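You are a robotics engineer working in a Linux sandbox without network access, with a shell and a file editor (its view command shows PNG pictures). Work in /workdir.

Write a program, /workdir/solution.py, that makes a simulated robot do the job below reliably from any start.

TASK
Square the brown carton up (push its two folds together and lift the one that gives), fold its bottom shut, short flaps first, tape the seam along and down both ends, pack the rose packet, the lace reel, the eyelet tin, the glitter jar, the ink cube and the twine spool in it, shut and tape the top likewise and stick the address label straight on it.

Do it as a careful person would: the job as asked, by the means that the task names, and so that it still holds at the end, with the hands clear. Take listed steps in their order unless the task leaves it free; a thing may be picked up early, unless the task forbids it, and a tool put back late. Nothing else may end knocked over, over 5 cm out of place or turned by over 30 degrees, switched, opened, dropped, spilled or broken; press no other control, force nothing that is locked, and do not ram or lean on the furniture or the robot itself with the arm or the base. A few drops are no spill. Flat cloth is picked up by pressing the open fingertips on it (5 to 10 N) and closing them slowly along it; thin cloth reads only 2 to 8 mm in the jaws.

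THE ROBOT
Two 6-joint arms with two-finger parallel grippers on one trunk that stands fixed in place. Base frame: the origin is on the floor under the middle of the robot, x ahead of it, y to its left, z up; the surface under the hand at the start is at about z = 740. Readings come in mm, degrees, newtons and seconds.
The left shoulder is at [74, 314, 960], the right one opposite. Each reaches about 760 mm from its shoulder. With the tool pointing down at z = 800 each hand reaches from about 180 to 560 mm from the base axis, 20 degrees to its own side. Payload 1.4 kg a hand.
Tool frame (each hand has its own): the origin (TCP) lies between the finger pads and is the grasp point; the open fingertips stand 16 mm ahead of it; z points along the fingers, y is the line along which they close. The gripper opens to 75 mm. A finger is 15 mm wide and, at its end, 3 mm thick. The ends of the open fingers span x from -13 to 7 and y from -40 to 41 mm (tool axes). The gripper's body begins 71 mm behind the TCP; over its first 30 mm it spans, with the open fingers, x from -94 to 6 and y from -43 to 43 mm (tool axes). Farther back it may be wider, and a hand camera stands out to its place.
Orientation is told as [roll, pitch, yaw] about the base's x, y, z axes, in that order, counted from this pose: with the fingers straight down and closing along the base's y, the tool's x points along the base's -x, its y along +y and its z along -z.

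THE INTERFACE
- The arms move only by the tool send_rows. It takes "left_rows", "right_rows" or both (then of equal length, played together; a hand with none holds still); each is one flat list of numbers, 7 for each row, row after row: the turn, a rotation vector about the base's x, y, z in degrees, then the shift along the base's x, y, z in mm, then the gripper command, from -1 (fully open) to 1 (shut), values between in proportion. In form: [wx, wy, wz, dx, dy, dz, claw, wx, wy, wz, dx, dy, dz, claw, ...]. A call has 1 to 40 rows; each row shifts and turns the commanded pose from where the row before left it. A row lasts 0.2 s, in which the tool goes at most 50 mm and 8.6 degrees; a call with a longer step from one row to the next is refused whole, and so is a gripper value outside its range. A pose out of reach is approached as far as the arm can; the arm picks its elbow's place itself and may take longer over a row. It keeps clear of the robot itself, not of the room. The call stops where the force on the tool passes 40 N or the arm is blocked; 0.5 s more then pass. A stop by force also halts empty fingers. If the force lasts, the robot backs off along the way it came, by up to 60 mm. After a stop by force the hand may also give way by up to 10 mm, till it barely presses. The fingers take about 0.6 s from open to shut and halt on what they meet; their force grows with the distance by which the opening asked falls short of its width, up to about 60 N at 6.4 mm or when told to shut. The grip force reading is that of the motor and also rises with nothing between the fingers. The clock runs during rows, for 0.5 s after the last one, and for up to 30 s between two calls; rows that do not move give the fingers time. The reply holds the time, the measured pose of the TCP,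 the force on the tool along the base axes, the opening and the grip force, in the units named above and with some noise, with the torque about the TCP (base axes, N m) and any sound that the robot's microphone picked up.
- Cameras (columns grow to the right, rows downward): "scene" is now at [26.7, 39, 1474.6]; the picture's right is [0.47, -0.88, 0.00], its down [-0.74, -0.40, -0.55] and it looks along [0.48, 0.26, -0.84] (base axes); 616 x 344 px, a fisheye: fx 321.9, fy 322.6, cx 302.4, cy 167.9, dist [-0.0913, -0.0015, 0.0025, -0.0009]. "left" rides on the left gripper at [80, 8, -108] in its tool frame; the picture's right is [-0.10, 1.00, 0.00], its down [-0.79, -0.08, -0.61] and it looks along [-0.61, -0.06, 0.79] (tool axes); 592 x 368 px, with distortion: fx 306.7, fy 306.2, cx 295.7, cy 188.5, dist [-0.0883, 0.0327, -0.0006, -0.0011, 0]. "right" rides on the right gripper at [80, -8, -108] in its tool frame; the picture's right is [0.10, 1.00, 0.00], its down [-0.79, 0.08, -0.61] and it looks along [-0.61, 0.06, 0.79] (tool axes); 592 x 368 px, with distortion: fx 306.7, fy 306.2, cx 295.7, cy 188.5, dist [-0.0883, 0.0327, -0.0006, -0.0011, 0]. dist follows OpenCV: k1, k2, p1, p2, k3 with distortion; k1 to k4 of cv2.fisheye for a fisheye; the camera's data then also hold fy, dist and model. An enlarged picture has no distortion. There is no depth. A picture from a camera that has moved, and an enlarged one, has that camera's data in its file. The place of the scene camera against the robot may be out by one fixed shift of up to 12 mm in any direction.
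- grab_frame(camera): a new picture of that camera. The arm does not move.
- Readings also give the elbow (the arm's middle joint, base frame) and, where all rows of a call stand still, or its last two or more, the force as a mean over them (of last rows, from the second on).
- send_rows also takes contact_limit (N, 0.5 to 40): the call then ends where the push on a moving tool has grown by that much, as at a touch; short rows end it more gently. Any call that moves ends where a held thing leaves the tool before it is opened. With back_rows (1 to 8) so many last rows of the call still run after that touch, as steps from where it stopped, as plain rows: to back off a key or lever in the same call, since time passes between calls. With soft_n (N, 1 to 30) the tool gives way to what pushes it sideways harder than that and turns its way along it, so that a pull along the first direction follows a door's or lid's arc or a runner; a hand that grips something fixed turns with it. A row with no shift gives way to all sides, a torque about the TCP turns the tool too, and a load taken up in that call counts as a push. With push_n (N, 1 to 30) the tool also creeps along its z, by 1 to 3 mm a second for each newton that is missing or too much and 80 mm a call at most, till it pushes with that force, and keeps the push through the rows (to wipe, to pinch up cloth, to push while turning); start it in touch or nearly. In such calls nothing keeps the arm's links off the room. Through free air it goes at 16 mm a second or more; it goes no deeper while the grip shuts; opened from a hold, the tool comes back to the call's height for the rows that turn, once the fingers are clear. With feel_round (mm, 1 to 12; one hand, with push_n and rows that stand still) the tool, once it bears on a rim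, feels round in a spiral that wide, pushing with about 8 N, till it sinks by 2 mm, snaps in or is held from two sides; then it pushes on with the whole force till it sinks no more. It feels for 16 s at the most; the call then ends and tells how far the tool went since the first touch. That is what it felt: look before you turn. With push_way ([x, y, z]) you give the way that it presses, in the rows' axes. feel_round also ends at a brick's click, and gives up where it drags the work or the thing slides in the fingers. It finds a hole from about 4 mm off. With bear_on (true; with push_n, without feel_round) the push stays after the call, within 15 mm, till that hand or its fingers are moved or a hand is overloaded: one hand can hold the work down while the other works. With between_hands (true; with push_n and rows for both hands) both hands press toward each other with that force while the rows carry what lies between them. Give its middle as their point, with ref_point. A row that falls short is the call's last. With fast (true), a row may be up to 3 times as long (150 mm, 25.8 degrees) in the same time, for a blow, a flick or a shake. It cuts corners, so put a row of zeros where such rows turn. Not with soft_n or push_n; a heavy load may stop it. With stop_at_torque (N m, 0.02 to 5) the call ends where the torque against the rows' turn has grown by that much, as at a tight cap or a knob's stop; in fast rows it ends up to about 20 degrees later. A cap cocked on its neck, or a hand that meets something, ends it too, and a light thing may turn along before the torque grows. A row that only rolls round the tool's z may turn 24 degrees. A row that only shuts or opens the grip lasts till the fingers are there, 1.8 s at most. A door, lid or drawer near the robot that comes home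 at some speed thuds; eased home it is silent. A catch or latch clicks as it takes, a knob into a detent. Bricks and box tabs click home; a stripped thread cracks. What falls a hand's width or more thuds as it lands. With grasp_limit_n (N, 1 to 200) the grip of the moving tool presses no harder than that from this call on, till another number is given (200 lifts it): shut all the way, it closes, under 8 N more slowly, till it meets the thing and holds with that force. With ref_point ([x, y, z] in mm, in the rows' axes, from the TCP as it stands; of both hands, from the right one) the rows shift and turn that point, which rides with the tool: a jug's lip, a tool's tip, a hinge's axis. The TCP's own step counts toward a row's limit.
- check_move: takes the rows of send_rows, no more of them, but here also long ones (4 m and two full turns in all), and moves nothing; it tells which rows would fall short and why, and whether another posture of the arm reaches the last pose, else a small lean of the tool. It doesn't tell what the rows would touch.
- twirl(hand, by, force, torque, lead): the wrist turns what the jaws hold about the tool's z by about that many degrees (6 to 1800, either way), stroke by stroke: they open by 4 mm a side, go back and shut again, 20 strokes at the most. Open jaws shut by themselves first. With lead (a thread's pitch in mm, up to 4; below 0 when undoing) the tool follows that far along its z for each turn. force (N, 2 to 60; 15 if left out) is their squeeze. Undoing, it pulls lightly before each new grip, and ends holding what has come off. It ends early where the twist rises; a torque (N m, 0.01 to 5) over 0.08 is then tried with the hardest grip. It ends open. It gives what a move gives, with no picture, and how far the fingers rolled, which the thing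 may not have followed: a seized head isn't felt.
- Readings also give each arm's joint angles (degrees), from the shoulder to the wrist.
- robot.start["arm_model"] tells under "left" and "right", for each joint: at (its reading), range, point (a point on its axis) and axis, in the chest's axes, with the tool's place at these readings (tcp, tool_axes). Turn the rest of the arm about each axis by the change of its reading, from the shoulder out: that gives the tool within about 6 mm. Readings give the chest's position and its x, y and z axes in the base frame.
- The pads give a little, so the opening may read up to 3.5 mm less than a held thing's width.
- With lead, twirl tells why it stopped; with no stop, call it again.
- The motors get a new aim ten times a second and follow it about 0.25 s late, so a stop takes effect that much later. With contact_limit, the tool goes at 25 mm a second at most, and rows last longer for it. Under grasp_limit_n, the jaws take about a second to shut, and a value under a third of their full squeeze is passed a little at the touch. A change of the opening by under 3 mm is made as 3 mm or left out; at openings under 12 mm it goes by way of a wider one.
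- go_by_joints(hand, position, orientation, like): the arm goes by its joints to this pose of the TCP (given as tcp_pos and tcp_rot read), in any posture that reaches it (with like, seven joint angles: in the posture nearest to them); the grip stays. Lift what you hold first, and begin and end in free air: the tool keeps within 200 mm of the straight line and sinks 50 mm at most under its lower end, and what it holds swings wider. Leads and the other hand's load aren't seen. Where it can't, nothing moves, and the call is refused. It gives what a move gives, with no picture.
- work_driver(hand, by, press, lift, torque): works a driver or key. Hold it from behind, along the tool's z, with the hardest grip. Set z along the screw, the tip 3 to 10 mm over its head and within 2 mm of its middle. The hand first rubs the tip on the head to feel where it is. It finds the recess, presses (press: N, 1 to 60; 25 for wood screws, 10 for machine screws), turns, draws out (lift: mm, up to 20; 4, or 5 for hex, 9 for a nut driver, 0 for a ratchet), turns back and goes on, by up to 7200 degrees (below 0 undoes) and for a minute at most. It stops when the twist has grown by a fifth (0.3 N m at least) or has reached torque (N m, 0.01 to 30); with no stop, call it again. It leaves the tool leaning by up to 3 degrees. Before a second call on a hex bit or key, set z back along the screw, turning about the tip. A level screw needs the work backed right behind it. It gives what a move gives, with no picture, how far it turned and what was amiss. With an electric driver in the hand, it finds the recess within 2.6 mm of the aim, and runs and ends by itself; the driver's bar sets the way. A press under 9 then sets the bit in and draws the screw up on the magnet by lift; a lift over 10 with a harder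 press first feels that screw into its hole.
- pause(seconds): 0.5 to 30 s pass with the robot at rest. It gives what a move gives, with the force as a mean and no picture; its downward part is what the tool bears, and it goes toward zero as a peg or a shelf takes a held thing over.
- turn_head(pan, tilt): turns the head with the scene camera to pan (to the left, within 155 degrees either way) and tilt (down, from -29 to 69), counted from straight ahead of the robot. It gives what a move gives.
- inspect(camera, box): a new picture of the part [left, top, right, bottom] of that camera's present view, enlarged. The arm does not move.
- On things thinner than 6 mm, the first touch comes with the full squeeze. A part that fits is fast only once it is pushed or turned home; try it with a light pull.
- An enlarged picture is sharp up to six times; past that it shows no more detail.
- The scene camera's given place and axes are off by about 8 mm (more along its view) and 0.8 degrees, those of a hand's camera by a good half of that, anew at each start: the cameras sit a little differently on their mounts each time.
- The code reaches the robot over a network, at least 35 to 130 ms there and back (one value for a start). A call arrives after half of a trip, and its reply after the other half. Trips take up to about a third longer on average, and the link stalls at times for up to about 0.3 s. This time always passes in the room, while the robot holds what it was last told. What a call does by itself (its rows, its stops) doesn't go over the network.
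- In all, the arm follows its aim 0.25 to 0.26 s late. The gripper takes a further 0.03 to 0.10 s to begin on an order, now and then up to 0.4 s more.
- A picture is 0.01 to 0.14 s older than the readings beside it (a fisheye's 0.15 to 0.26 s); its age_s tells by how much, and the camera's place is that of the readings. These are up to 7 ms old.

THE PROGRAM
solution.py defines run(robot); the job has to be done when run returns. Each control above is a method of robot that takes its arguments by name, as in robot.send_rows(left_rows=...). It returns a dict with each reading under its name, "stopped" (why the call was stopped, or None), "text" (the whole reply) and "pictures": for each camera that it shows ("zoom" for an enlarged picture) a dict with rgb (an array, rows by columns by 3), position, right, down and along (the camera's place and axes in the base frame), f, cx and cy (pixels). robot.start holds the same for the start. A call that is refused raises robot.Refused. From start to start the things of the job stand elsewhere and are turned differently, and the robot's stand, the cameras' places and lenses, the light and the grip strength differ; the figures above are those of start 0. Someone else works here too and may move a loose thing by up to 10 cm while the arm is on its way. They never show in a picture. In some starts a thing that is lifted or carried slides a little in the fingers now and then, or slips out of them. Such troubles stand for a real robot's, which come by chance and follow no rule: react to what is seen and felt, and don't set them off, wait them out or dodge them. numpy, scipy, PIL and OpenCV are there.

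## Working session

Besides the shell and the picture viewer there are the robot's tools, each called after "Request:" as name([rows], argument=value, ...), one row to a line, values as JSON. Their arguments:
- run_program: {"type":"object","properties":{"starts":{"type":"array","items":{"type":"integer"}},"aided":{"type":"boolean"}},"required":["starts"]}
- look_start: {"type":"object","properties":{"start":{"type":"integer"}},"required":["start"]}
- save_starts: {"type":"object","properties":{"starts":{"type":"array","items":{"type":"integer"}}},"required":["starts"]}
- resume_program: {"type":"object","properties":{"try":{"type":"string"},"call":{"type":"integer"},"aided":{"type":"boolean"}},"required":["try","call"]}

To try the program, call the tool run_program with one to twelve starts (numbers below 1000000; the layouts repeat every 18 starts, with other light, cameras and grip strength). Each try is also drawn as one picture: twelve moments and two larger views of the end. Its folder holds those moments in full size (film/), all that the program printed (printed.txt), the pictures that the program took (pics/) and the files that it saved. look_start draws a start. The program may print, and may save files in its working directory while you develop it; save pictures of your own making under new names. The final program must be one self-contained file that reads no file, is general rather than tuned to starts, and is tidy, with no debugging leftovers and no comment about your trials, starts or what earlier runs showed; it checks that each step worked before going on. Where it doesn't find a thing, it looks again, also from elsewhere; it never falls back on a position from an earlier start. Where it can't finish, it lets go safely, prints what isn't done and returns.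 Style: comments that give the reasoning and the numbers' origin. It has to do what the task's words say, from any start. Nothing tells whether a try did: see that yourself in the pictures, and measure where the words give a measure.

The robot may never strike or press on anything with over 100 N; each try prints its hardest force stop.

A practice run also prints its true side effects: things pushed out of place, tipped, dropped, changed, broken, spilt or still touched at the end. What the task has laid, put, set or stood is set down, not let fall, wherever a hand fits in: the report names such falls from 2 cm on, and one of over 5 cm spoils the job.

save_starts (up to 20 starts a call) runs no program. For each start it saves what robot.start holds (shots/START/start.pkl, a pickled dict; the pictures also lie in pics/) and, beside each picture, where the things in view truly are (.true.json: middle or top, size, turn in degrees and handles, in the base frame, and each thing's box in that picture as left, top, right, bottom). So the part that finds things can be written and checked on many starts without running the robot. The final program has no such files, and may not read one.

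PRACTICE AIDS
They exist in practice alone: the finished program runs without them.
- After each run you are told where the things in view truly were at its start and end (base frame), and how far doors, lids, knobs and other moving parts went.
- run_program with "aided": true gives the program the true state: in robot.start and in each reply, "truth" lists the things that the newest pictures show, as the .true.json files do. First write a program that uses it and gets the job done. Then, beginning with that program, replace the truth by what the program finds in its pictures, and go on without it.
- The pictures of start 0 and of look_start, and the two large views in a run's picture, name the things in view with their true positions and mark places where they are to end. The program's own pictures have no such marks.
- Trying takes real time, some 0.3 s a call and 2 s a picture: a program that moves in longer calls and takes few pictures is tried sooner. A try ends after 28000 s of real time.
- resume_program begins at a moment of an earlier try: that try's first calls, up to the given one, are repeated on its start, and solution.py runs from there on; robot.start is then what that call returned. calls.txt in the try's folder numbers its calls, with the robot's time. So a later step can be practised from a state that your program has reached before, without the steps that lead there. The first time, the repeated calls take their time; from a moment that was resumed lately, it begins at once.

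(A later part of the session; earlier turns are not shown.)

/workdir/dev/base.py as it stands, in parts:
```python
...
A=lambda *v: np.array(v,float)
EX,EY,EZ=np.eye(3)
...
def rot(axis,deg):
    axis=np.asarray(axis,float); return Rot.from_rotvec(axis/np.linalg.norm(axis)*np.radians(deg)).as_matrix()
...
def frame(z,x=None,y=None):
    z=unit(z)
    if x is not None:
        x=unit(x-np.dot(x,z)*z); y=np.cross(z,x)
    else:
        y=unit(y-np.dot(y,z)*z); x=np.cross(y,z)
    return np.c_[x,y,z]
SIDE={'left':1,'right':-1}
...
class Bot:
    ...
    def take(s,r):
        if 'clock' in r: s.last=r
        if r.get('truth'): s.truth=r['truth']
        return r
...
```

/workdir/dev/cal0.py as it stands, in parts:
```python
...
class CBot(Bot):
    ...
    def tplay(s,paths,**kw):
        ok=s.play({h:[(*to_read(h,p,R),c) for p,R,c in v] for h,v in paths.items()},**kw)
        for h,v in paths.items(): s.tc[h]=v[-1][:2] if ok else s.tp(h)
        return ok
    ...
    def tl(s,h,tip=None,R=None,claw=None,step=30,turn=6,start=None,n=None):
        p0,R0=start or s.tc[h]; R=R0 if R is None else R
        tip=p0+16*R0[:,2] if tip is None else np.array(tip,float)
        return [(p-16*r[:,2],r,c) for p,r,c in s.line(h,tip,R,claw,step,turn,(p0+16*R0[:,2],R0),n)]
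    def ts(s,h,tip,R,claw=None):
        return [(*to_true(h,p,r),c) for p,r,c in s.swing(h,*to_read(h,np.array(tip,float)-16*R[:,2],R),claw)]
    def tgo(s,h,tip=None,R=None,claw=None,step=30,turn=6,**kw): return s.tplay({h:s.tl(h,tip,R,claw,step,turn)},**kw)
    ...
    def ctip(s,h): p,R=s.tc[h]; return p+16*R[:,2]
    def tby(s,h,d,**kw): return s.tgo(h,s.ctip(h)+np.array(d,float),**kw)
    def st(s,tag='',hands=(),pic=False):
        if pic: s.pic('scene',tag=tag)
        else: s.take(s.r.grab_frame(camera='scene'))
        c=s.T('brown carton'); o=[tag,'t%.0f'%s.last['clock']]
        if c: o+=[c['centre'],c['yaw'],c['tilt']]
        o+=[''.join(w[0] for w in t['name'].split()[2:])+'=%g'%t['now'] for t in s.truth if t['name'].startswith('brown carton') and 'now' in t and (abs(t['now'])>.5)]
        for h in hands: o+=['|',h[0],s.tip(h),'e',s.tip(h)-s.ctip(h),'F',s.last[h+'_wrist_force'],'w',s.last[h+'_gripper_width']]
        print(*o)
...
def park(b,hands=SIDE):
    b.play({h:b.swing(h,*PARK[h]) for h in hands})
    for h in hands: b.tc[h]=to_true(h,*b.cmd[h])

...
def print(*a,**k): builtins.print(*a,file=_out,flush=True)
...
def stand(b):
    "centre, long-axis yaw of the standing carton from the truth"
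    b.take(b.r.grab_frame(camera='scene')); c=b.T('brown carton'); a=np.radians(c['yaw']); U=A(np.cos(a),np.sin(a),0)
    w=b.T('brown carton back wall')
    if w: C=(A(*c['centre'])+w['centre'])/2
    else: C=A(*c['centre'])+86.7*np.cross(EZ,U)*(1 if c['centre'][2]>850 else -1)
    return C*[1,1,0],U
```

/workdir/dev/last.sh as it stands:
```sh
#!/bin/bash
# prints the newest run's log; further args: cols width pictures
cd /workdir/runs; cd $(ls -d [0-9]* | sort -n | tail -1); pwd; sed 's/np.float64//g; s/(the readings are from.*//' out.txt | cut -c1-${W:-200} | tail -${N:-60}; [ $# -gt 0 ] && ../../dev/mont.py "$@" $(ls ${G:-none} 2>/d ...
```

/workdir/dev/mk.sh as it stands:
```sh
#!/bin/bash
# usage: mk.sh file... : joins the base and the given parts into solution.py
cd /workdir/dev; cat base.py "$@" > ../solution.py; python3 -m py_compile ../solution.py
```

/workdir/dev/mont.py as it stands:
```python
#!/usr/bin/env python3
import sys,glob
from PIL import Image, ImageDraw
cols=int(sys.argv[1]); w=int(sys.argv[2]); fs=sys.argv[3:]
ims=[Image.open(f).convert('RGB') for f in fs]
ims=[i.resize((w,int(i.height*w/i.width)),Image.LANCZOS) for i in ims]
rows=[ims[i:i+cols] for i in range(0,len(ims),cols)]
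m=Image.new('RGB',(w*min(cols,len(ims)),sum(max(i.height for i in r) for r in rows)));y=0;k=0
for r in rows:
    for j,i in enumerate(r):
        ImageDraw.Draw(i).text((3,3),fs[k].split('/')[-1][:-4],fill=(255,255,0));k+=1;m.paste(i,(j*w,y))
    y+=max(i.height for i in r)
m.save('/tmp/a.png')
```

Request:
resume_program(try="025_start0", call=86, aided=true)

```text
start 0: the program ran to its end; ended at 179 s after 58 calls; force stops 0; side effects: none; picture: runs/028_start0/film.png
truly, at the start (base frame, mm): brown carton middle [405.0, 35.0, 742.0], turned -90.0 degrees; rose packet middle [387.0, 220.0, 757.0], turned 75.0 degrees; brown carton inside top [360.0, 35.0, 828.0], turned -90.0 degrees; lace reel middle [267.0, 219.0, 753.0], turned 16.0 degrees; eyelet tin middle [332.0, 386.0, 753.0], turned 11.0 degrees; glitter jar middle [620.0, 325.0, 759.0], turned 45.0 degrees; ink cube middle [603.0, 218.0, 752.0], turned 109.0 degrees; twine spool middle [607.0, 117.0, 759.0], turned -140.0 degrees; address label middle [640.0, -180.0, 815.0], turned -90.0 degrees; brown carton back bottom flap middle [311.0, -135.0, 752.0], turned to 0.0 degrees (shut 90.0, open 0.0); brown carton front bottom flap middle [311.0, 35.0, 742.0], turned to 0.0 degrees (shut 90.0, open 0.0); brown carton left bottom flap middle [315.0, 70.0, 749.0], turned to 0.0 degrees (shut 90.0, open 0.0); brown carton back wall middle [405.0, -135.0, 752.0], turned to 178.0 degrees (shut 90.0, open 0.0); brown carton left wall middle [405.0, 70.0, 749.0], turned to 2.0 degrees (shut 90.0, open 0.0); brown carton back top flap middle [499.0, -135.0, 752.0], turned to 0.0 degrees (shut 90.0, open 0.0); second stapler arm middle [417.0, 485.0, 781.0], turned to -0.0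 degrees (shut 0.0, open 9.0)
truly, at the end (base frame, mm): brown carton middle [292.0, -9.0, 876.0], turned -90.0 degrees; rose packet middle [364.0, 318.0, 757.0], turned 100.0 degrees; brown carton inside top [378.0, -9.0, 921.0], turned -90.0 degrees; lace reel middle [267.0, 219.0, 753.0], turned 16.0 degrees; eyelet tin middle [332.0, 386.0, 753.0], turned 11.0 degrees; glitter jar middle [620.0, 325.0, 759.0], turned 45.0 degrees; ink cube middle [603.0, 218.0, 752.0], turned 109.0 degrees; twine spool middle [607.0, 117.0, 759.0], turned -140.0 degrees; address label middle [640.0, -180.0, 815.0], turned -90.0 degrees; brown carton right bottom flap middle [379.0, -93.0, 941.0], turned to 66.4 degrees (shut 90.0, open 0.0); brown carton left bottom flap middle [378.0, 72.0, 941.0], turned to 65.4 degrees (shut 90.0, open 0.0); brown carton right wall middle [379.0, -133.0, 876.0], turned to 88.7 degrees (shut 90.0, open 0.0); brown carton left wall middle [378.0, 111.0, 876.0], turned to 88.7 degrees (shut 90.0, open 0.0); brown carton front bottom flap middle [292.0, -9.0, 970.0], turned to 0.0 degrees (shut 90.0, open 0.0); brown carton back bottom flap middle [464.0, -13.0, 970.0], turned to 1.1 degrees (shut 90.0, open 0.0); brown carton back wall middle [465.0, -13.0, 876.0], turned to 91.3 degrees (shut 90.0, open 0.0)
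truly, parts that move: brown carton back bottom flap turns from 90 (shut) to 0 (open) degrees: 0 at the start, -8.1 to 1.1 on the way, 1.1 at the end; brown carton front bottom flap turns from 90 (shut) to 0 (open) degrees: 0 at the start, 0 to 0 on the way, 0 at the end; brown carton left bottom flap turns from 90 (shut) to 0 (open) degrees: 0 at the start, -0.1 to 123.8 on the way, 65.4 at the end; brown carton back wall turns from 90 (shut) to 0 (open) degrees: 178 at the start, 86.4 to 178 on the way, 91.3 at the end; brown carton left wall turns from 90 (shut) to 0 (open) degrees: 2 at the start, 2 to 93.6 on the way, 88.7 at the end; brown carton back top flap turns from 90 (shut) to 0 (open) degrees: 0 at the start, 0 to 0 on the way, 0 at the end; second stapler arm turns from 0 (shut) to 9 (open) degrees: -0 at the start, -0 to -0 on the way, -0 at the end; brown carton right wall turns from 90 (shut) to 0 (open) degrees: 93.6 at the start, 88.7 to 93.6 on the way, 88.7 at the end
```

```bash
cd /workdir; W=240 G='q.png s.png f45.png f90.png f130.png g50.png' dev/last.sh 3 500
```

```text
/workdir/runs/028_start0
a t114 [410.0, -51.0, 742.0] -92.0 0 bw=86.4 lw=93.6 rw=93.6
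a2 t124 [410.0, -51.0, 742.0] -92.0 0 bw=86.4 lw=93.6
b t127 [410.0, -51.0, 742.0] -92.0 0 bw=86.4 lw=93.6 rw=93.6 | l [ 240.3  -15.7 1009.2] e [-0.8 -0.6 -0.9] F [-0.2, 1.9, 0.7] w 48.5
c t129 [410.0, -51.0, 742.0] -92.0 0 bw=86.4 lw=93.6 rw=93.6 | l [261.  -31.6 921.2] e [-0.1  1.3  0.5] F [-0.6, 1.6, 1.0] w 48.5
d t131 [410.0, -51.0, 742.0] -92.0 0 bw=86.4 rw=93.6 lw=93.6 | l [301.9 -66.9 912.7] e [-0.5  0.4 -0.3] F [-1.4, 2.2, 1.6] w 48.5
e t136 [410.0, -51.0, 742.0] -92.0 0 bbf=-8.1 bw=86.8 rw=93.2 lw=93.2 | l [302.9 -69.9 922.3] e [ 0.5 -2.7  9.3] F [0.8, -0.5, 0.9] w 3.2
  unreachable left [ 460.5  -31.4 1032.1] [ 33.6  55.   13.8  86.9  59.7 -51.4] -1.4425114590754902
  unreachable left [ 467.1  -30.1 1023.5] [ 32.6  56.5  13.8  87.6  58.3 -50.7] -4.915774892767729
  unreachable left [ 466.7  -30.1 1018.8] [ 32.7  56.9  13.8  87.   58.4 -50.6] -3.1509776409113783
  unreachable left [ 466.2  -30.1 1014. ] [ 32.8  57.3  13.8  86.5  58.5 -50.6] -1.3978139933423108
z t147 [291.0, -10.0, 876.0] -90.0 90 bbf=1.1 bw=91.2 rw=88.8 lw=88.8 | l [465.7 -39.5 987. ] e [ 0.7  0.5 -0. ] F [-1.6, 1.3, -1.4] w 3.0
o t149 [291.0, -10.0, 876.0] -90.0 90 bbf=1.1 bw=91.2 rw=88.8 lw=88.8 | l [464.6 -38.9 985.1] e [-0.4  1.1 -1.9] F [2.7, -1.0, 0.4] w 45.2
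  unreachable left [ 465.    -5.5 1031.1] [ 30.4  54.8  13.8  89.9  57.9 -53.3] -1.862453597813655
  unreachable left [ 465.     0.6 1039. ] [ 29.8  53.9  13.8  91.1  57.7 -54. ] -3.1378547965716734
  unreachable left [ 465.     6.8 1046.9] [ 29.1  53.   13.8  92.4  57.5 -54.8] -4.409135813627202
q t151 [291.0, -10.0, 876.0] -90.0 90 bbf=1.1 bw=91.2 lw=88.8 rw=88.8 | l [ 459.7   -0.2 1028.2] e [-5.3  2.9 -6.1] F [6.5, -2.8, 3.3] w 45.2
[378. -12.   0.] [ 0. -1.  0.]
  unreachable left [ 461.2   39.5 1052.1] [ 25.   47.   23.3  91.7  54.3 -59.7] -3.7007331629496036
  unreachable left [ 456.9   69.2 1059.2] [ 20.9  41.   32.9  91.   51.  -64.6] -2.996292616112285
  unreachable left [ 448.2   97.7 1064.6] [ 16.9  35.   42.5  90.3  47.8 -69.5] -2.292158440960307
  unreachable left [ 435.3  124.1 1068.1] [ 12.8  29.   52.1  89.6  44.6 -74.4] -1.5885141273358272
  ! left hand out of reach, approached as far as the arm can: row 3 (row 3: joint 4 at its end (1 is at the shoulder); short by 11.0 mm and 1.0 degrees)
  stopped: None
s t158 [291.0, -10.0, 876.0] -90.0 90 lw=88.8 rw=88.8 bbf=1.1 | l [377.1 153.5 985.6] e [-1.   0.5 -1.4] F [1.1, 0.4, 0.3] w 0.8 | r [ 378.6 -178.1  989.2] e [ 0.7 -1.1  2.2] F [0.6, 0.2, 1.3] w 0.0
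f0 t160 [291.0, -9.0, 876.0] -90.0 90 rbf=1.3 lbf=0.8 rw=88.8 lw=88.8 bbf=1.1 bw=91.2 | l [375.5 114.6 989.2] e [-2.5  1.6  2.2] F [-2.0, 0.6, -1.8] w 0.8 | r [ 378.4 -138.5  987.1] e [ 0.4 -1.5  0.1] F [2.9, -2.7, 0.9] w 0.0
f10 t161 [291.0, -9.0, 876.0] -90.0 90 rbf=8.2 lbf=7.7 rw=88.8 lw=88.8 bbf=1.1 bw=91.2 | l [376.1 105.9 987.4] e [-1.9  3.8  0.8] F [-0.3, 2.8, -0.4] w 0.8 | r [ 378.  -130.7  981.9] e [ 0.  -4.5 -4.6] F [-0.6, -2.4, -0.9] w 0.0
f25 t162 [291.0, -9.0, 876.0] -90.0 90 rbf=20.1 lbf=19 rw=88.8 lw=88.8 bbf=1.1 bw=91.2 | l [376.3  94.2 980.5] e [-1.7  7.7 -2. ] F [3.3, 4.4, 2.3] w 0.8 | r [ 377.9 -118.3  978. ] e [-0.1 -7.7 -4.4] F [-0.7, -6.1, 1.0] w 0.0
f45 t164 [291.0, -9.0, 876.0] -90.0 90 rbf=39.8 lbf=37.9 rw=88.8 lw=88.8 bbf=1.1 bw=91.2 | l [376.4  75.3 970.3] e [-1.6  7.  -0.7] F [-2.2, 5.8, 1.8] w 0.8 | r [378.1 -99.6 968. ] e [ 0.1 -7.3 -2.9] F [-0.9, -4.2, 2.0] w 0.0
f60 t165 [291.0, -9.0, 876.0] -90.0 90 rbf=54.5 lbf=54 rw=88.8 lw=88.8 bbf=1.1 bw=91.2 | l [376.2  63.5 958.5] e [-1.8  5.7 -0.1] F [-0.8, 4.1, 2.2] w 0.8 | r [378.3 -89.1 957.7] e [ 0.3 -7.3 -0.9] F [-1.7, -5.3, 3.2] w 0.0
f75 t167 [291.0, -9.0, 876.0] -90.0 90 rbf=71.9 lbf=70.1 rw=88.8 lw=88.8 bbf=1.1 bw=91.2 | l [375.9  56.2 945.9] e [-2.1  5.3  1.9] F [-1.0, 3.9, 2.8] w 0.8 | r [378.3 -82.  944.6] e [ 0.3 -7.1  0.6] F [0.0, -4.2, 3.9] w 0.0
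f90 t168 [292.0, -9.0, 876.0] -90.0 90 rbf=91.4 lbf=88 rw=88.8 lw=88.8 bbf=1.1 bw=91.2 | l [375.8  52.2 930.1] e [-2.2  4.2  2.1] F [-1.9, 4.3, 4.4] w 0.8 | r [378.4 -76.5 928.6] e [ 0.4 -4.5  0.6] F [-3.4, -5.0, 3.5] w 0.0
f105 t170 [292.0, -9.0, 876.0] -90.0 90 rbf=106 lbf=105.1 rw=88.8 lw=88.8 bbf=1.1 bw=91.2 | l [376.5  51.4 913.7] e [-1.5  2.1  1.9] F [-4.3, 3.6, 3.2] w 0.8 | r [378.5 -74.7 913.9] e [ 0.5 -1.4  2.1] F [-4.0, -3.4, 3.5] w 0.0
f120 t171 [292.0, -9.0, 876.0] -90.0 90 rbf=116.7 lbf=113.7 rw=88.8 lw=88.7 bw=91.2 bbf=1.1 | l [378.9  47.8 902.4] e [ 0.9 -7.   5.8] F [-1.2, -1.5, 4.0] w 0.8 | r [380.3 -72.6 900.9] e [2.3 6.2 4.3] F [4.3, 2.0, 3.7] w 0.0
f130 t172 [292.0, -9.0, 876.0] -90.0 90 rbf=126.1 lbf=123.8 rw=88.8 lw=88.7 bw=91.2 bbf=1.1 | l [379.3  52.4 892.2] e [ 1.3 -8.2  4.7] F [0.4, -1.5, 3.7] w 0.8 | r [381.3 -77.4 890.4] e [3.3 7.2 3. ] F [-2.7, 0.6, 1.2] w 0.0
g110 t174 [292.0, -9.0, 876.0] -90.0 90 rbf=110.5 lbf=108.6 rw=88.8 lw=88.7 bw=91.2 bbf=1.1
g90 t175 [292.0, -9.0, 876.0] -90.0 90 rbf=90.6 lbf=87.6 rw=88.7 lw=88.7 bbf=1.1 bw=91.3
g70 t177 [292.0, -9.0, 876.0] -90.0 90 rbf=71.2 lbf=70.4 rw=88.7 lw=88.7 bbf=1.1 bw=91.3
g50 t179 [292.0, -9.0, 876.0] -90.0 90 rbf=66.4 lbf=65.4 rw=88.7 lw=88.7 bbf=1.1 bw=91.3
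```

View /tmp/a.png

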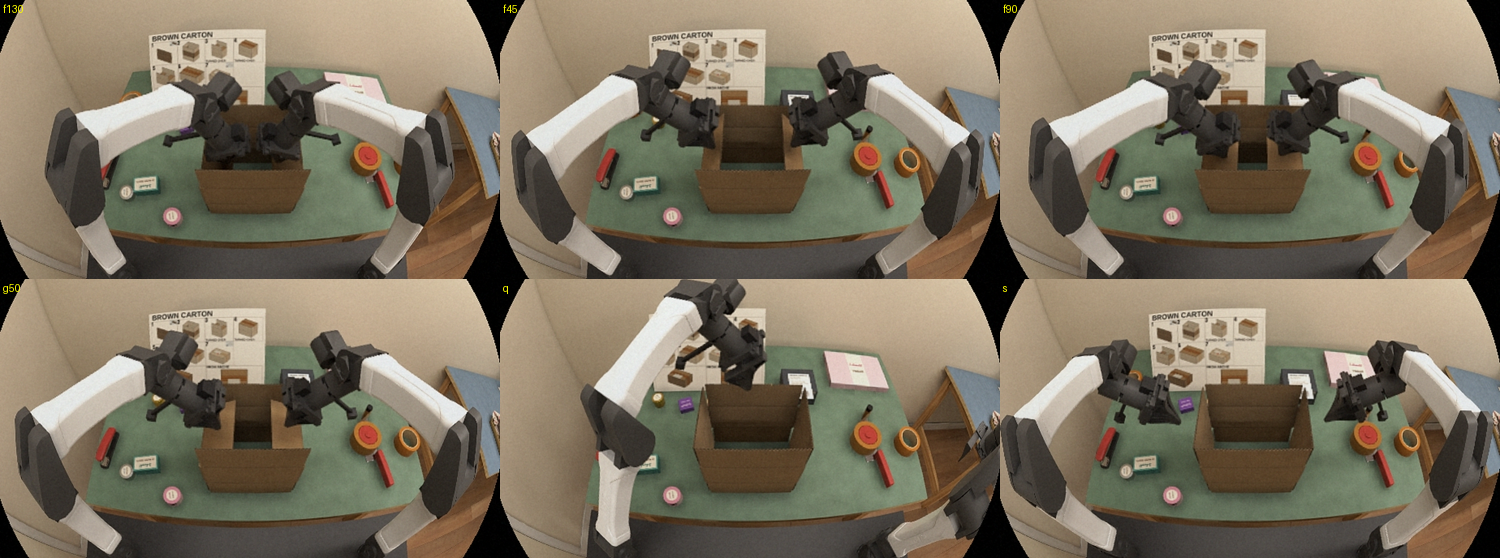

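```bash
cd /workdir; grep -n "" runs/028_start0/calls.txt | tail -16 | cut -d: -f2 | tr '\n' ';'; cat > dev/e15.py <<'E'
def run(robot):
    b=CBot(robot)
    C,U=stand(b); print(C,U); U=U*np.sign(U[1])
    def pose(h,phi,out=0,r=62):
        n=U*SIDE[h]; a=np.radians(phi); t=np.radians(np.interp(phi,[0,90,135,160],[55,35,15,0])); out=np.interp(phi,[100,140],[0,4])
        return C+n*(122-r*np.sin(a)+(3+out)*np.cos(a))+EZ*(925+r*np.cos(a)+(3+out)*np.sin(a)),frame(-n*np.sin(t)-EZ*np.cos(t),x=n)
    for phi in (70,90,110,130,140,150,160,170):
        b.tplay({h:b.tl(h,*pose(h,phi),step=6,turn=3) for h in SIDE}); b.st(f'f{phi}',SIDE if phi>120 else [],True)
    for phi in (150,130,110,90,70,50):
        b.tplay({h:b.tl(h,*pose(h,phi),step=6,turn=3) for h in SIDE}); b.st(f'g{phi}',[],True)
    b.take(robot.pause(seconds=20)); b.st('w')
E
dev/mk.sh cal0.py e15.py
```

```text
129 168.2 s send_rows;130 168.3 s grab_frame;131 169.6 s send_rows;132 169.7 s grab_frame;133 171.0 s send_rows;134 171.1 s grab_frame;135 172.2 s send_rows;136 172.3 s grab_frame;137 173.8 s send_rows;138 173.9 s grab_frame;139 175.4 s send_rows;140 175.6 s grab_frame;141 177.0 s send_rows;142 177.1 s grab_frame;143 178.6 s send_rows;144 178.7 s grab_frame;
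```

Request:
resume_program(try="028_start0", call=144, aided=true)

```text
start 0: the program ran to its end; ended at 219 s after 31 calls; force stops 0; side effects: none; picture: runs/029_start0/film.png
truly, at the start (base frame, mm): brown carton middle [405.0, 35.0, 742.0], turned -90.0 degrees; rose packet middle [387.0, 220.0, 757.0], turned 75.0 degrees; brown carton inside top [360.0, 35.0, 828.0], turned -90.0 degrees; lace reel middle [267.0, 219.0, 753.0], turned 16.0 degrees; eyelet tin middle [332.0, 386.0, 753.0], turned 11.0 degrees; glitter jar middle [620.0, 325.0, 759.0], turned 45.0 degrees; ink cube middle [603.0, 218.0, 752.0], turned 109.0 degrees; twine spool middle [607.0, 117.0, 759.0], turned -140.0 degrees; address label middle [640.0, -180.0, 815.0], turned -90.0 degrees; brown carton back bottom flap middle [311.0, -135.0, 752.0], turned to 0.0 degrees (shut 90.0, open 0.0); brown carton front bottom flap middle [311.0, 35.0, 742.0], turned to 0.0 degrees (shut 90.0, open 0.0); brown carton left bottom flap middle [315.0, 70.0, 749.0], turned to 0.0 degrees (shut 90.0, open 0.0); brown carton back wall middle [405.0, -135.0, 752.0], turned to 178.0 degrees (shut 90.0, open 0.0); brown carton left wall middle [405.0, 70.0, 749.0], turned to 2.0 degrees (shut 90.0, open 0.0); brown carton back top flap middle [499.0, -135.0, 752.0], turned to 0.0 degrees (shut 90.0, open 0.0); second stapler arm middle [417.0, 485.0, 781.0], turned to -0.0 degrees (shut 0.0, open 9.0)
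truly, at the end (base frame, mm): brown carton middle [292.0, -9.0, 876.0], turned -90.0 degrees; rose packet middle [364.0, 318.0, 757.0], turned 100.0 degrees; brown carton inside top [379.0, -9.0, 921.0], turned -90.0 degrees; lace reel middle [267.0, 219.0, 753.0], turned 16.0 degrees; eyelet tin middle [332.0, 386.0, 753.0], turned 11.0 degrees; glitter jar middle [620.0, 325.0, 759.0], turned 45.0 degrees; ink cube middle [603.0, 218.0, 752.0], turned 109.0 degrees; twine spool middle [607.0, 117.0, 759.0], turned -140.0 degrees; address label middle [640.0, -180.0, 815.0], turned -90.0 degrees; brown carton right bottom flap middle [380.0, -90.0, 933.0], turned to 77.1 degrees (shut 90.0, open 0.0); brown carton left bottom flap middle [378.0, 69.0, 934.0], turned to 75.2 degrees (shut 90.0, open 0.0); brown carton right wall middle [379.0, -133.0, 876.0], turned to 88.7 degrees (shut 90.0, open 0.0); brown carton left wall middle [379.0, 111.0, 876.0], turned to 88.7 degrees (shut 90.0, open 0.0); brown carton front bottom flap middle [292.0, -9.0, 970.0], turned to 0.0 degrees (shut 90.0, open 0.0); brown carton back bottom flap middle [465.0, -13.0, 970.0], turned to 1.1 degrees (shut 90.0, open 0.0); brown carton back wall middle [466.0, -13.0, 876.0], turned to 91.3 degrees (shut 90.0, open 0.0)
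truly, parts that move: brown carton back bottom flap turns from 90 (shut) to 0 (open) degrees: 0 at the start, -8.1 to 1.1 on the way, 1.1 at the end; brown carton front bottom flap turns from 90 (shut) to 0 (open) degrees: 0 at the start, 0 to 0 on the way, 0 at the end; brown carton left bottom flap turns from 90 (shut) to 0 (open) degrees: 0 at the start, -0.1 to 127.8 on the way, 75.2 at the end; brown carton back wall turns from 90 (shut) to 0 (open) degrees: 178 at the start, 86.4 to 178 on the way, 91.3 at the end; brown carton left wall turns from 90 (shut) to 0 (open) degrees: 2 at the start, 2 to 93.6 on the way, 88.7 at the end; brown carton back top flap turns from 90 (shut) to 0 (open) degrees: 0 at the start, 0 to 0 on the way, 0 at the end; second stapler arm turns from 0 (shut) to 9 (open) degrees: -0 at the start, -0 to -0 on the way, -0 at the end; brown carton right wall turns from 90 (shut) to 0 (open) degrees: 93.6 at the start, 88.7 to 93.6 on the way, 88.7 at the end
```

```bash
cd /workdir; W=240 dev/last.sh
```

```text
/workdir/runs/029_start0
[378.5 -11.    0. ] [ 0. -1.  0.]
f70 t180 [292.0, -9.0, 876.0] -90.0 90 rbf=69.6 lbf=66.2 rw=88.7 lw=88.7 bbf=1.1 bw=91.3
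f90 t182 [292.0, -9.0, 876.0] -90.0 90 rbf=89.5 lbf=88.6 rw=88.7 lw=88.7 bbf=1.1 bw=91.3
f110 t183 [292.0, -9.0, 876.0] -90.0 90 lbf=106.9 rbf=108.7 lw=88.7 rw=88.7 bbf=1.1 bw=91.3
f130 t185 [292.0, -9.0, 876.0] -90.0 90 lbf=123.4 rbf=125.8 rw=88.7 lw=88.7 bw=91.3 bbf=1.1 | l [381.4  53.9 893.8] e [ 2.9 -5.8  4. ] F [-1.8, 0.9, 3.1] w 0.8 | r [379.6 -77.2 892.5] e [1.1 4.4 2.7] F [-2.6, -1.5, 0.0] w 0.0
  stopped: stopped in row 2 (left hand): the arm was blocked (hand on the other arm); the commanded pose is now the measured one
f140 t186 [292.0, -9.0, 876.0] -90.0 90 lbf=126 rbf=128.2 rw=88.7 lw=88.7 bw=91.3 | l [381.3  55.1 893.1] e [0. 0. 0.] F [2.3, -1.0, 3.2] w 0.8 | r [379.4 -78.4 891.1] e [0. 0. 0.] F [2.0, 0.4, 1.7] w 0.0
  stopped: stopped in row 3 (left hand): the arm was blocked (hand on something outside); the commanded pose is now the measured one
f150 t187 [292.0, -9.0, 876.0] -90.0 90 lbf=126.3 rbf=129.4 rw=88.7 lw=88.7 bw=91.3 | l [381.   56.3 893.2] e [0. 0. 0.] F [1.2, -0.4, 1.6] w 0.8 | r [380.  -79.6 890.2] e [0. 0. 0.] F [2.1, 0.1, 2.9] w 0.0
  ! left hand out of reach, approached as far as the arm can: row 1 (row 1: the arm would meet the other arm; short by 3.0 mm and 2.0 degrees)
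  stopped: None
f160 t188 [292.0, -9.0, 876.0] -90.0 90 lbf=127.2 rbf=130.6 rw=88.7 lw=88.7 bw=91.3 | l [381.1  57.6 892.9] e [0. 0. 0.] F [-1.9, 1.2, 0.5] w 0.8 | r [380.8 -81.5 888.7] e [0. 0. 0.] F [1.6, 1.5, 2.6] w 0.0
  stopped: stopped in row 2 (left hand): the arm was blocked (hand on the other arm); the commanded pose is now the measured one
f170 t189 [292.0, -9.0, 876.0] -90.0 90 lbf=127.8 rbf=130.9 rw=88.7 lw=88.7 bw=91.3 | l [381.4  58.1 892.8] e [0. 0. 0.] F [1.9, -0.7, 2.2] w 0.8 | r [380.6 -80.6 888.8] e [0. 0. 0.] F [2.0, 0.0, 2.1] w 0.0
  stopped: stopped in row 2 (left hand): the arm was blocked (hand on the other arm); the commanded pose is now the measured one
g150 t190 [292.0, -9.0, 876.0] -90.0 90 lbf=127.4 rbf=130.6 rw=88.7 lw=88.7 bw=91.3
g130 t191 [292.0, -9.0, 876.0] -90.0 90 rbf=129.6 lbf=126.6 rw=88.7 lw=88.7 bw=91.3
g110 t193 [292.0, -9.0, 876.0] -90.0 90 lbf=109.2 rbf=111.4 rw=88.7 lw=88.7 bw=91.3 bbf=1.1
g90 t194 [292.0, -9.0, 876.0] -90.0 90 rbf=92.6 lbf=90.7 rw=88.7 lw=88.7 bbf=1.1 bw=91.3
g70 t196 [292.0, -9.0, 876.0] -90.0 90 rbf=77.1 lbf=75.2 rw=88.7 lw=88.7 bbf=1.1 bw=91.3
g50 t198 [292.0, -9.0, 876.0] -90.0 90 lbf=75.2 rbf=77.1 rw=88.7 lw=88.7 bbf=1.1 bw=91.3
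w t218 [292.0, -9.0, 876.0] -90.0 90 rbf=77.1 lbf=75.2 rw=88.7 lw=88.7 bbf=1.1 bw=91.3
```

```bash
cd /workdir; cat > dev/e15.py <<'E'
def run(robot):
    b=CBot(robot)
    C,U=stand(b); print(C,U); U=U*np.sign(U[1])
    def pose(h,phi,out=0,r=62,t2=22):
        n=U*SIDE[h]; a=np.radians(phi); t=np.radians(np.interp(phi,[0,90,135,160],[55,35,t2,t2-15])); out=np.interp(phi,[100,140],[0,4])
        return C+n*(122-r*np.sin(a)+(3+out)*np.cos(a))+EZ*(925+r*np.cos(a)+(3+out)*np.sin(a)),frame(-n*np.sin(t)-EZ*np.cos(t),x=n)
    def go(phis,hs=SIDE,**k):
        for phi in phis: b.tplay({h:b.tl(h,*pose(h,phi,**k),step=6,turn=3) for h in hs})
        b.st(f'f{phi}',hs if phi>120 else [])
    for w in (0,0,5,30):
        go((70,90,110,130))
        if w: b.take(robot.pause(seconds=w))
        go((110,90,70,50))
    go((70,90,110,130),['left'],t2=10)
    for p in (140,150,160): go((p,),['left'],t2=10)
    go((130,110,90,70,50),['left'],t2=10)
E
dev/mk.sh cal0.py e15.py
```

```text
(no output)
```

Request:
resume_program(try="028_start0", call=144, aided=true)

```text
start 0: the program ran to its end; ended at 280 s after 60 calls; force stops 0; side effects: none; picture: runs/030_start0/film.png
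truly, at the start (base frame, mm): brown carton middle [405.0, 35.0, 742.0], turned -90.0 degrees; rose packet middle [387.0, 220.0, 757.0], turned 75.0 degrees; brown carton inside top [360.0, 35.0, 828.0], turned -90.0 degrees; lace reel middle [267.0, 219.0, 753.0], turned 16.0 degrees; eyelet tin middle [332.0, 386.0, 753.0], turned 11.0 degrees; glitter jar middle [620.0, 325.0, 759.0], turned 45.0 degrees; ink cube middle [603.0, 218.0, 752.0], turned 109.0 degrees; twine spool middle [607.0, 117.0, 759.0], turned -140.0 degrees; address label middle [640.0, -180.0, 815.0], turned -90.0 degrees; brown carton back bottom flap middle [311.0, -135.0, 752.0], turned to 0.0 degrees (shut 90.0, open 0.0); brown carton front bottom flap middle [311.0, 35.0, 742.0], turned to 0.0 degrees (shut 90.0, open 0.0); brown carton left bottom flap middle [315.0, 70.0, 749.0], turned to 0.0 degrees (shut 90.0, open 0.0); brown carton back wall middle [405.0, -135.0, 752.0], turned to 178.0 degrees (shut 90.0, open 0.0); brown carton left wall middle [405.0, 70.0, 749.0], turned to 2.0 degrees (shut 90.0, open 0.0); brown carton back top flap middle [499.0, -135.0, 752.0], turned to 0.0 degrees (shut 90.0, open 0.0); second stapler arm middle [417.0, 485.0, 781.0], turned to -0.0 degrees (shut 0.0, open 9.0)
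truly, at the end (base frame, mm): brown carton middle [287.0, 18.0, 876.0], turned -93.0 degrees; rose packet middle [364.0, 318.0, 757.0], turned 100.0 degrees; brown carton inside top [373.0, 14.0, 921.0], turned -93.0 degrees; lace reel middle [267.0, 219.0, 753.0], turned 16.0 degrees; eyelet tin middle [332.0, 386.0, 753.0], turned 11.0 degrees; glitter jar middle [620.0, 325.0, 759.0], turned 45.0 degrees; twine spool middle [607.0, 117.0, 759.0], turned -140.0 degrees; address label middle [640.0, -180.0, 815.0], turned -90.0 degrees; brown carton right bottom flap middle [371.0, -69.0, 935.0], turned to 73.5 degrees (shut 90.0, open 0.0); brown carton left bottom flap middle [376.0, 90.0, 931.0], turned to 79.5 degrees (shut 90.0, open 0.0); brown carton right wall middle [367.0, -111.0, 876.0], turned to 87.9 degrees (shut 90.0, open 0.0); brown carton front bottom flap middle [287.0, 18.0, 970.0], turned to 0.0 degrees (shut 90.0, open 0.0); brown carton back bottom flap middle [459.0, 4.0, 970.0], turned to 1.0 degrees (shut 90.0, open 0.0); brown carton left wall middle [379.0, 133.0, 876.0], turned to 87.9 degrees (shut 90.0, open 0.0); brown carton back wall middle [460.0, 4.0, 876.0], turned to 92.1 degrees (shut 90.0, open 0.0); brown carton front top flap middle [287.0, 18.0, 783.0], turned to 0.8 degrees (shut 90.0, open 0.0)
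truly, parts that move: brown carton back bottom flap turns from 90 (shut) to 0 (open) degrees: 0 at the start, 0 to 1.1 on the way, 1 at the end; brown carton front bottom flap turns from 90 (shut) to 0 (open) degrees: 0 at the start, 0 to 0 on the way, 0 at the end; brown carton left bottom flap turns from 90 (shut) to 0 (open) degrees: 0 at the start, 0 to 138.7 on the way, 79.5 at the end; brown carton back wall turns from 90 (shut) to 0 (open) degrees: 178 at the start, 91.3 to 178 on the way, 92.1 at the end; brown carton left wall turns from 90 (shut) to 0 (open) degrees: 2 at the start, 2 to 88.7 on the way, 87.9 at the end; brown carton back top flap turns from 90 (shut) to 0 (open) degrees: 0 at the start, 0 to 0.6 on the way, 0.6 at the end; second stapler arm turns from 0 (shut) to 9 (open) degrees: -0 at the start, -0 to -0 on the way, -0 at the end; brown carton right bottom flap turns from 90 (shut) to 0 (open) degrees: 66.4 at the start, 66.4 to 123.4 on the way, 73.5 at the end
```

```bash
cd /workdir; W=240 dev/last.sh
```

```text
/workdir/runs/030_start0
[378.5 -11.    0. ] [ 0. -1.  0.]
f130 t185 [292.0, -9.0, 876.0] -90.0 90 lbf=121.8 rbf=122.5 lw=88.7 rw=88.7 bw=91.3 bbf=1.1 ftf=0.8 | l [381.7  52.5 894.6] e [ 3.2 -7.2  4.9] F [0.2, -1.1, 3.4] w 0.8 | r [380.  -73.6 893.2] e [1.5 8.  3.5] F [-3.5, -0.5, 0.7] w 0.0
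f50 t190 [292.0, -9.0, 876.0] -90.0 90 rbf=68.4 lbf=67.7 rw=88.7 lw=88.7 bbf=1.1 bw=91.3 ftf=0.8
f130 t196 [292.0, -9.0, 876.0] -90.0 90 lbf=120.6 rbf=123.4 rw=88.7 lw=88.7 bw=91.3 bbf=1.1 ftf=0.8 | l [380.9  53.  896.2] e [ 2.4 -6.7  6.5] F [0.6, -1.2, 3.7] w 0.8 | r [380.6 -75.2 893. ] e [2.1 6.5 3.3] F [0.1, 0.4, 4.6] w 0.0
f50 t202 [292.0, -9.0, 876.0] -90.0 90 rbf=70.1 lbf=68.8 rw=88.7 lw=88.7 bbf=1.1 bw=91.3 ftf=0.8
f130 t208 [292.0, -9.0, 876.0] -90.0 90 lbf=121.2 rbf=122.2 rw=88.6 lw=88.6 bw=91.4 bbf=1.1 ftf=0.8 | l [381.6  52.2 895. ] e [ 3.1 -7.5  5.2] F [-1.5, -0.6, 2.7] w 0.8 | r [379.8 -74.8 894.5] e [1.3 6.8 4.8] F [0.6, 0.4, 2.5] w 0.0
f50 t220 [292.0, -9.0, 876.0] -90.0 90 rbf=72.3 lbf=71.7 rw=88.6 lw=88.6 bbf=1 bw=91.4 ftf=0.8
f130 t226 [292.0, -9.0, 876.0] -90.0 90 lbf=121.9 rbf=122.9 rw=88.6 lw=88.6 bw=91.4 bbf=1 ftf=0.8 | l [381.   53.2 895.8] e [ 2.5 -6.5  6.1] F [2.8, -2.4, 2.1] w 0.8 | r [379.6 -76.3 894.6] e [1.1 5.3 4.9] F [0.6, 0.8, 3.5] w 0.0
f50 t262 [292.0, -9.0, 876.0] -90.0 90 rbf=73.6 lbf=72.9 rw=88.6 lw=88.6 bbf=1 bw=91.4 ftf=0.8
f130 t268 [292.0, -9.0, 876.0] -90.0 90 lbf=121.6 rbf=73.6 lw=88.6 rw=88.6 bw=91.4 bbf=1 ftf=0.8 | l [381.2  53.4 894.7] e [ 2.7 -6.3  5. ] F [0.0, -0.2, 2.5] w 0.8
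f140 t269 [289.0, 3.0, 876.0] -91.0 90 lbf=127 rbf=73.5 lw=87.9 rw=87.9 bw=92.1 bbf=1 ftf=0.8 | l [381.6  60.8 886. ] e [ 3.1 -5.   4. ] F [-2.6, 2.5, 1.2] w 0.8
f150 t271 [289.0, 9.0, 876.0] -92.0 90 lbf=132.8 rbf=73.5 lw=87.9 rw=87.9 bw=92.1 bbf=1 ftf=0.8 btf=0.6 | l [380.6  68.5 879. ] e [ 2.1 -5.4  4.2] F [1.0, -2.1, 2.8] w 0.8
f160 t272 [287.0, 18.0, 876.0] -93.0 90 lbf=138.7 rbf=73.5 lw=87.9 rw=87.9 bw=92.1 bbf=1 ftf=0.8 btf=0.6 | l [380.4  80.1 872.5] e [ 1.9 -3.1  3.3] F [-2.4, 1.3, 1.9] w 0.8
f50 t280 [287.0, 18.0, 876.0] -93.0 90 rbf=73.5 lbf=79.5 rw=87.9 bbf=1 lw=87.9 bw=92.1 ftf=0.8 btf=0.6
```

```bash
cd /workdir
tail -1 runs/030_start0/calls.txt; cat > dev/e16.py <<'E'
def run(robot):
    b=CBot(robot)
    b.tplay({h:b.tl(h,b.ctip(h)+[0,90*SIDE[h],60]) for h in SIDE}); park(b,['right'])
    C,U=stand(b); print(C,U); U=U*np.sign(U[1]); N=np.cross(U,EZ)
    al=np.radians(50); R=frame(-np.sin(al)*U-np.cos(al)*EZ,x=U); tip=C+87*N+20*U+EZ*990
    b.tgo('left',tip-75*R[:,2],R,-.2); b.st('a',['left'],True)
    b.tgo('left',tip,step=10); b.tplay({'left':[(*b.tc['left'],1)]*6},grasp_limit_n=20); b.st('b',['left'],True)
    y0=np.degrees(np.arctan2(U[1],U[0])); C1=A(400,-20,0)
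    for f in (0,.33,.66,1):
        M=rot(EZ,f*(180-y0)); b.tgo('left',C+f*(C1-C)+M@(tip-C)+[0,0,16],M@R,step=15,turn=4)
    b.tby('left',[0,0,-16],step=5); b.tplay({'left':[(*b.tc['left'],-.2)]*4}); b.tby('left',-60*b.tc['left'][1][:,2],step=10); b.st('c',['left'],True)
    C,U=stand(b); print(C,U); U=U*np.sign(U[0]); N=np.cross(EZ,U)
    def pose(h,phi,out=0,r=55):
        n=N*SIDE[h]; a=np.radians(phi); t=np.radians(np.interp(phi,[0,90],[55,40]))
        return C+n*(87-r*np.sin(a)+(3+out)*np.cos(a))+EZ*(928+r*np.cos(a)+(3+out)*np.sin(a)),frame(-n*np.sin(t)-EZ*np.cos(t),x=-U)
    b.tby('left',[0,70,0],claw=1)
    b.tplay({h:b.ts(h,*pose(h,0,40),1) for h in SIDE}); b.st('s',SIDE,True)
    for phi in (0,10,20,30,45,60,75,90,97):
        b.tplay({h:b.tl(h,*pose(h,phi),step=6,turn=3) for h in SIDE}); b.st(f'f{phi}',SIDE,True)
E
dev/mk.sh cal0.py e16.py
```

```text
204 279.6 s grab_frame
```

Request:
resume_program(try="030_start0", call=204, aided=true)

```text
start 0: the program ran to its end; ended at 328 s after 38 calls; force stops 5, the hardest at 47 N; side effects: order box is still touched; order box back bottom is still touched; picture: runs/031_start0/film.png
truly, at the start (base frame, mm): brown carton middle [405.0, 35.0, 742.0], turned -90.0 degrees; rose packet middle [387.0, 220.0, 757.0], turned 75.0 degrees; brown carton inside top [360.0, 35.0, 828.0], turned -90.0 degrees; lace reel middle [267.0, 219.0, 753.0], turned 16.0 degrees; eyelet tin middle [332.0, 386.0, 753.0], turned 11.0 degrees; glitter jar middle [620.0, 325.0, 759.0], turned 45.0 degrees; ink cube middle [603.0, 218.0, 752.0], turned 109.0 degrees; twine spool middle [607.0, 117.0, 759.0], turned -140.0 degrees; address label middle [640.0, -180.0, 815.0], turned -90.0 degrees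; brown carton back bottom flap middle [311.0, -135.0, 752.0], turned to 0.0 degrees (shut 90.0, open 0.0); brown carton front bottom flap middle [311.0, 35.0, 742.0], turned to 0.0 degrees (shut 90.0, open 0.0); brown carton left bottom flap middle [315.0, 70.0, 749.0], turned to 0.0 degrees (shut 90.0, open 0.0); brown carton back wall middle [405.0, -135.0, 752.0], turned to 178.0 degrees (shut 90.0, open 0.0); brown carton left wall middle [405.0, 70.0, 749.0], turned to 2.0 degrees (shut 90.0, open 0.0); brown carton back top flap middle [499.0, -135.0, 752.0], turned to 0.0 degrees (shut 90.0, open 0.0); second stapler arm middle [417.0, 485.0, 781.0], turned to -0.0 degrees (shut 0.0, open 9.0)
truly, at the end (base frame, mm): brown carton middle [387.0, -115.0, 876.0], turned 0.0 degrees; rose packet middle [364.0, 318.0, 757.0], turned 100.0 degrees; brown carton inside top [387.0, -28.0, 921.0], turned 0.0 degrees; lace reel middle [267.0, 219.0, 753.0], turned 16.0 degrees; eyelet tin middle [332.0, 386.0, 753.0], turned 11.0 degrees; glitter jar middle [620.0, 325.0, 759.0], turned 45.0 degrees; twine spool middle [607.0, 117.0, 759.0], turned -140.0 degrees; address label middle [640.0, -180.0, 815.0], turned -90.0 degrees; brown carton back bottom flap middle [386.0, 59.0, 970.0], turned to 0.6 degrees (shut 90.0, open 0.0); brown carton front bottom flap middle [387.0, -114.0, 970.0], turned to 1.1 degrees (shut 90.0, open 0.0); brown carton back wall middle [386.0, 59.0, 876.0], turned to 89.5 degrees (shut 90.0, open 0.0); brown carton left bottom flap middle [307.0, -27.0, 931.0], turned to 79.4 degrees (shut 90.0, open 0.0); brown carton right bottom flap middle [467.0, -29.0, 935.0], turned to 73.5 degrees (shut 90.0, open 0.0); brown carton front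 top flap middle [387.0, -113.0, 783.0], turned to 1.6 degrees (shut 90.0, open 0.0); brown carton left wall middle [265.0, -27.0, 876.0], turned to 90.5 degrees (shut 90.0, open 0.0); brown carton back top flap middle [386.0, 60.0, 783.0], turned to -1.1 degrees (shut 90.0, open 0.0)
truly, parts that move: brown carton back bottom flap turns from 90 (shut) to 0 (open) degrees: 0 at the start, -2.7 to 8.9 on the way, 0.6 at the end; brown carton front bottom flap turns from 90 (shut) to 0 (open) degrees: 0 at the start, 0 to 8.9 on the way, 1.1 at the end; brown carton left bottom flap turns from 90 (shut) to 0 (open) degrees: 0 at the start, 0 to 138.7 on the way, 79.4 at the end; brown carton back wall turns from 90 (shut) to 0 (open) degrees: 178 at the start, 89.5 to 178 on the way, 89.5 at the end; brown carton left wall turns from 90 (shut) to 0 (open) degrees: 2 at the start, 2 to 90.5 on the way, 90.5 at the end; brown carton back top flap turns from 90 (shut) to 0 (open) degrees: 0 at the start, -1.1 to 0.6 on the way, -1.1 at the end; second stapler arm turns from 0 (shut) to 9 (open) degrees: -0 at the start, -0 to -0 on the way, -0 at the end; brown carton right bottom flap turns from 90 (shut) to 0 (open) degrees: 66.4 at the start, 66.4 to 123.4 on the way, 73.5 at the end
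```

```bash
cd /workdir; W=240 G='a.png c.png f10.png f30.png f60.png f97.png' dev/last.sh 3 500
```

```text
/workdir/runs/031_start0
[373.5  11.    0. ] [-0.1 -1.   0. ]
a t288 [287.0, 18.0, 876.0] -93.0 90 bbf=1 lbf=79.5 lw=87.9 bw=92.1 rbf=73.5 btf=0.6 rw=87.9 | l [ 465.9   84.4 1035.7] e [ 1.5  0.6 -2.5] F [-6.8, 1.4, -3.1] w 45.5
b t295 [285.0, 19.0, 876.0] -93.0 90 bbf=0.7 lbf=79.4 bw=92.1 rbf=73.5 lw=87.9 rw=87.9 btf=0.6 | l [462.1  27.6 988.1] e [ 0.6  1.2 -1.9] F [-0.1, -0.2, 0.2] w 3.0
c t308 [390.0, -104.0, 876.0] -1.0 90 lbf=79.4 bw=92.3 lw=87.7 rbf=73.5 rw=87.7 ftf=1 | l [ 333.8   68.3 1026.8] e [-0.2  1.3 -1.8] F [1.7, -0.8, -1.2] w 45.0
[395.  -17.5   0. ] [ 1. -0.  0.]
s t313 [390.0, -104.0, 876.0] -1.0 90 bw=92.3 lbf=79.4 rbf=73.5 ftf=1 lw=87.7 rw=87.7 | l [397.  112.5 982. ] e [-0.3  0.1 -1. ] F [-4.0, -1.0, -0.6] w 0.2 | r [ 394.1 -147.3  983.7] e [1.4 0.2 0.7] F [-1.5, 0.7, 0.5] w 0.0
f0 t315 [390.0, -103.0, 877.0] -1.0 90 bw=92.3 lbf=79.4 rbf=73.5 lw=87.7 rw=87.7 | l [396.   74.2 981.1] e [-0.5  1.7 -1.9] F [2.6, 0.1, 0.1] w 0.2 | r [ 393.3 -107.4  983.5] e [-0.1  0.1  0.5] F [0.0, -0.5, -0.3] w 0.0
f10 t316 [393.0, -103.0, 876.0] -1.0 90 fbf=6.6 bbf=5.3 bw=90.9 lbf=79.4 rbf=73.6 lw=89.1 rw=89.1 ftf=0.9 | l [397.6  67.2 979.9] e [ 1.2  4.3 -2.8] F [-2.3, 4.5, -0.5] w 0.0 | r [ 393.4 -100.5  979.7] e [-0.2 -2.7 -3. ] F [2.8, -5.2, 0.5] 
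f20 t318 [394.0, -103.0, 876.0] -2.0 90 fbf=8.9 bbf=8.2 bw=90.2 lbf=79.4 rbf=73.7 lw=89.8 rw=89.8 ftf=1.1 | l [398.3  63.3 973.6] e [ 2.1  9.8 -7.1] F [-2.0, 10.1, 1.5] w 0.0 | r [393.8 -98.5 973.6] e [  0.  -10.   -7.1] F [4.6, -10.8, 3.4]
f30 t319 [394.0, -104.0, 876.0] -2.0 90 fbf=8.8 bbf=8.9 bw=90.1 rbf=73.9 lbf=79.4 rw=89.9 lw=89.9 ftf=1.6 | l [397.1  60.4 972.9] e [ 1.  15.8 -4.2] F [0.4, 21.8, 9.4] w 0.0 | r [393.4 -98.5 965.8] e [ -0.5 -18.9 -11.3] F [-3.3, -20.5, 6.2]
  stopped: stopped in row 3 (left hand): the force on the tool passed its limit at 46 N 
f45 t320 [393.0, -104.0, 876.0] -1.0 90 fbf=6.1 bbf=7.7 bw=89.9 lbf=79.4 rbf=73.6 lw=90.1 rw=90.1 ftf=1.1 | l [394.9  64.9 970.7] e [0. 0. 0.] F [1.1, 4.5, 4.5] w 0.0 | r [ 390.7 -103.6  961.7] e [0. 0. 0.] F [3.0, -4.0, 1.9] w 0.0
  stopped: stopped in row 6 (left hand): the force on the tool passed its limit at 47 N 
f60 t322 [391.0, -106.0, 876.0] -1.0 90 fbf=4.5 bbf=6.4 bw=89.5 lbf=79.4 rbf=73.6 lw=90.5 rw=90.5 ftf=1.5 | l [390.3  64.5 967.5] e [0. 0. 0.] F [1.0, 4.5, 1.9] w 0.0 | r [ 386.5 -106.7  957.2] e [0. 0. 0.] F [-0.8, -4.9, 3.3] w 0.0
  stopped: stopped in row 6 (left hand): the force on the tool passed its limit at 44 N 
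f75 t324 [389.0, -108.0, 876.0] -1.0 90 fbf=3.4 bbf=5.3 bw=89.5 lbf=79.4 rbf=73.6 lw=90.5 ftf=1.9 rw=90.5 | l [385.8  63.3 963.8] e [0. 0. 0.] F [0.4, 4.2, 4.2] w 0.0 | r [ 382.6 -110.   952.5] e [0. 0. 0.] F [-0.4, -5.5, 4.0] w 0.0
  stopped: stopped in row 7 (left hand): the force on the tool passed its limit at 44 N 
f90 t326 [388.0, -113.0, 876.0] 0.0 90 bbf=1.3 fbf=1.1 bw=89.5 lbf=79.4 rbf=73.6 ftf=1.2 lw=90.5 rw=90.5 | l [381.1  62.4 950. ] e [0. 0. 0.] F [0.0, 3.7, 4.5] w 0.0 | r [ 377.4 -116.4  931.5] e [0. 0. 0.] F [-2.9, -3.6, 2.7] w 0.0
  stopped: stopped in row 7 (left hand): the force on the tool passed its limit at 44 N 
f97 t328 [387.0, -115.0, 876.0] 0.0 90 bbf=0.6 fbf=1.1 bw=89.5 lbf=79.4 rbf=73.5 ftf=1.7 lw=90.5 btf=-1.1 | l [374.7  60.8 939.5] e [0. 0. 0.] F [-1.1, 3.3, 3.6] w 0.0 | r [ 373.7 -118.1  926.6] e [0. 0. 0.] F [-1.8, -3.1, 4.2] w 0.0
```

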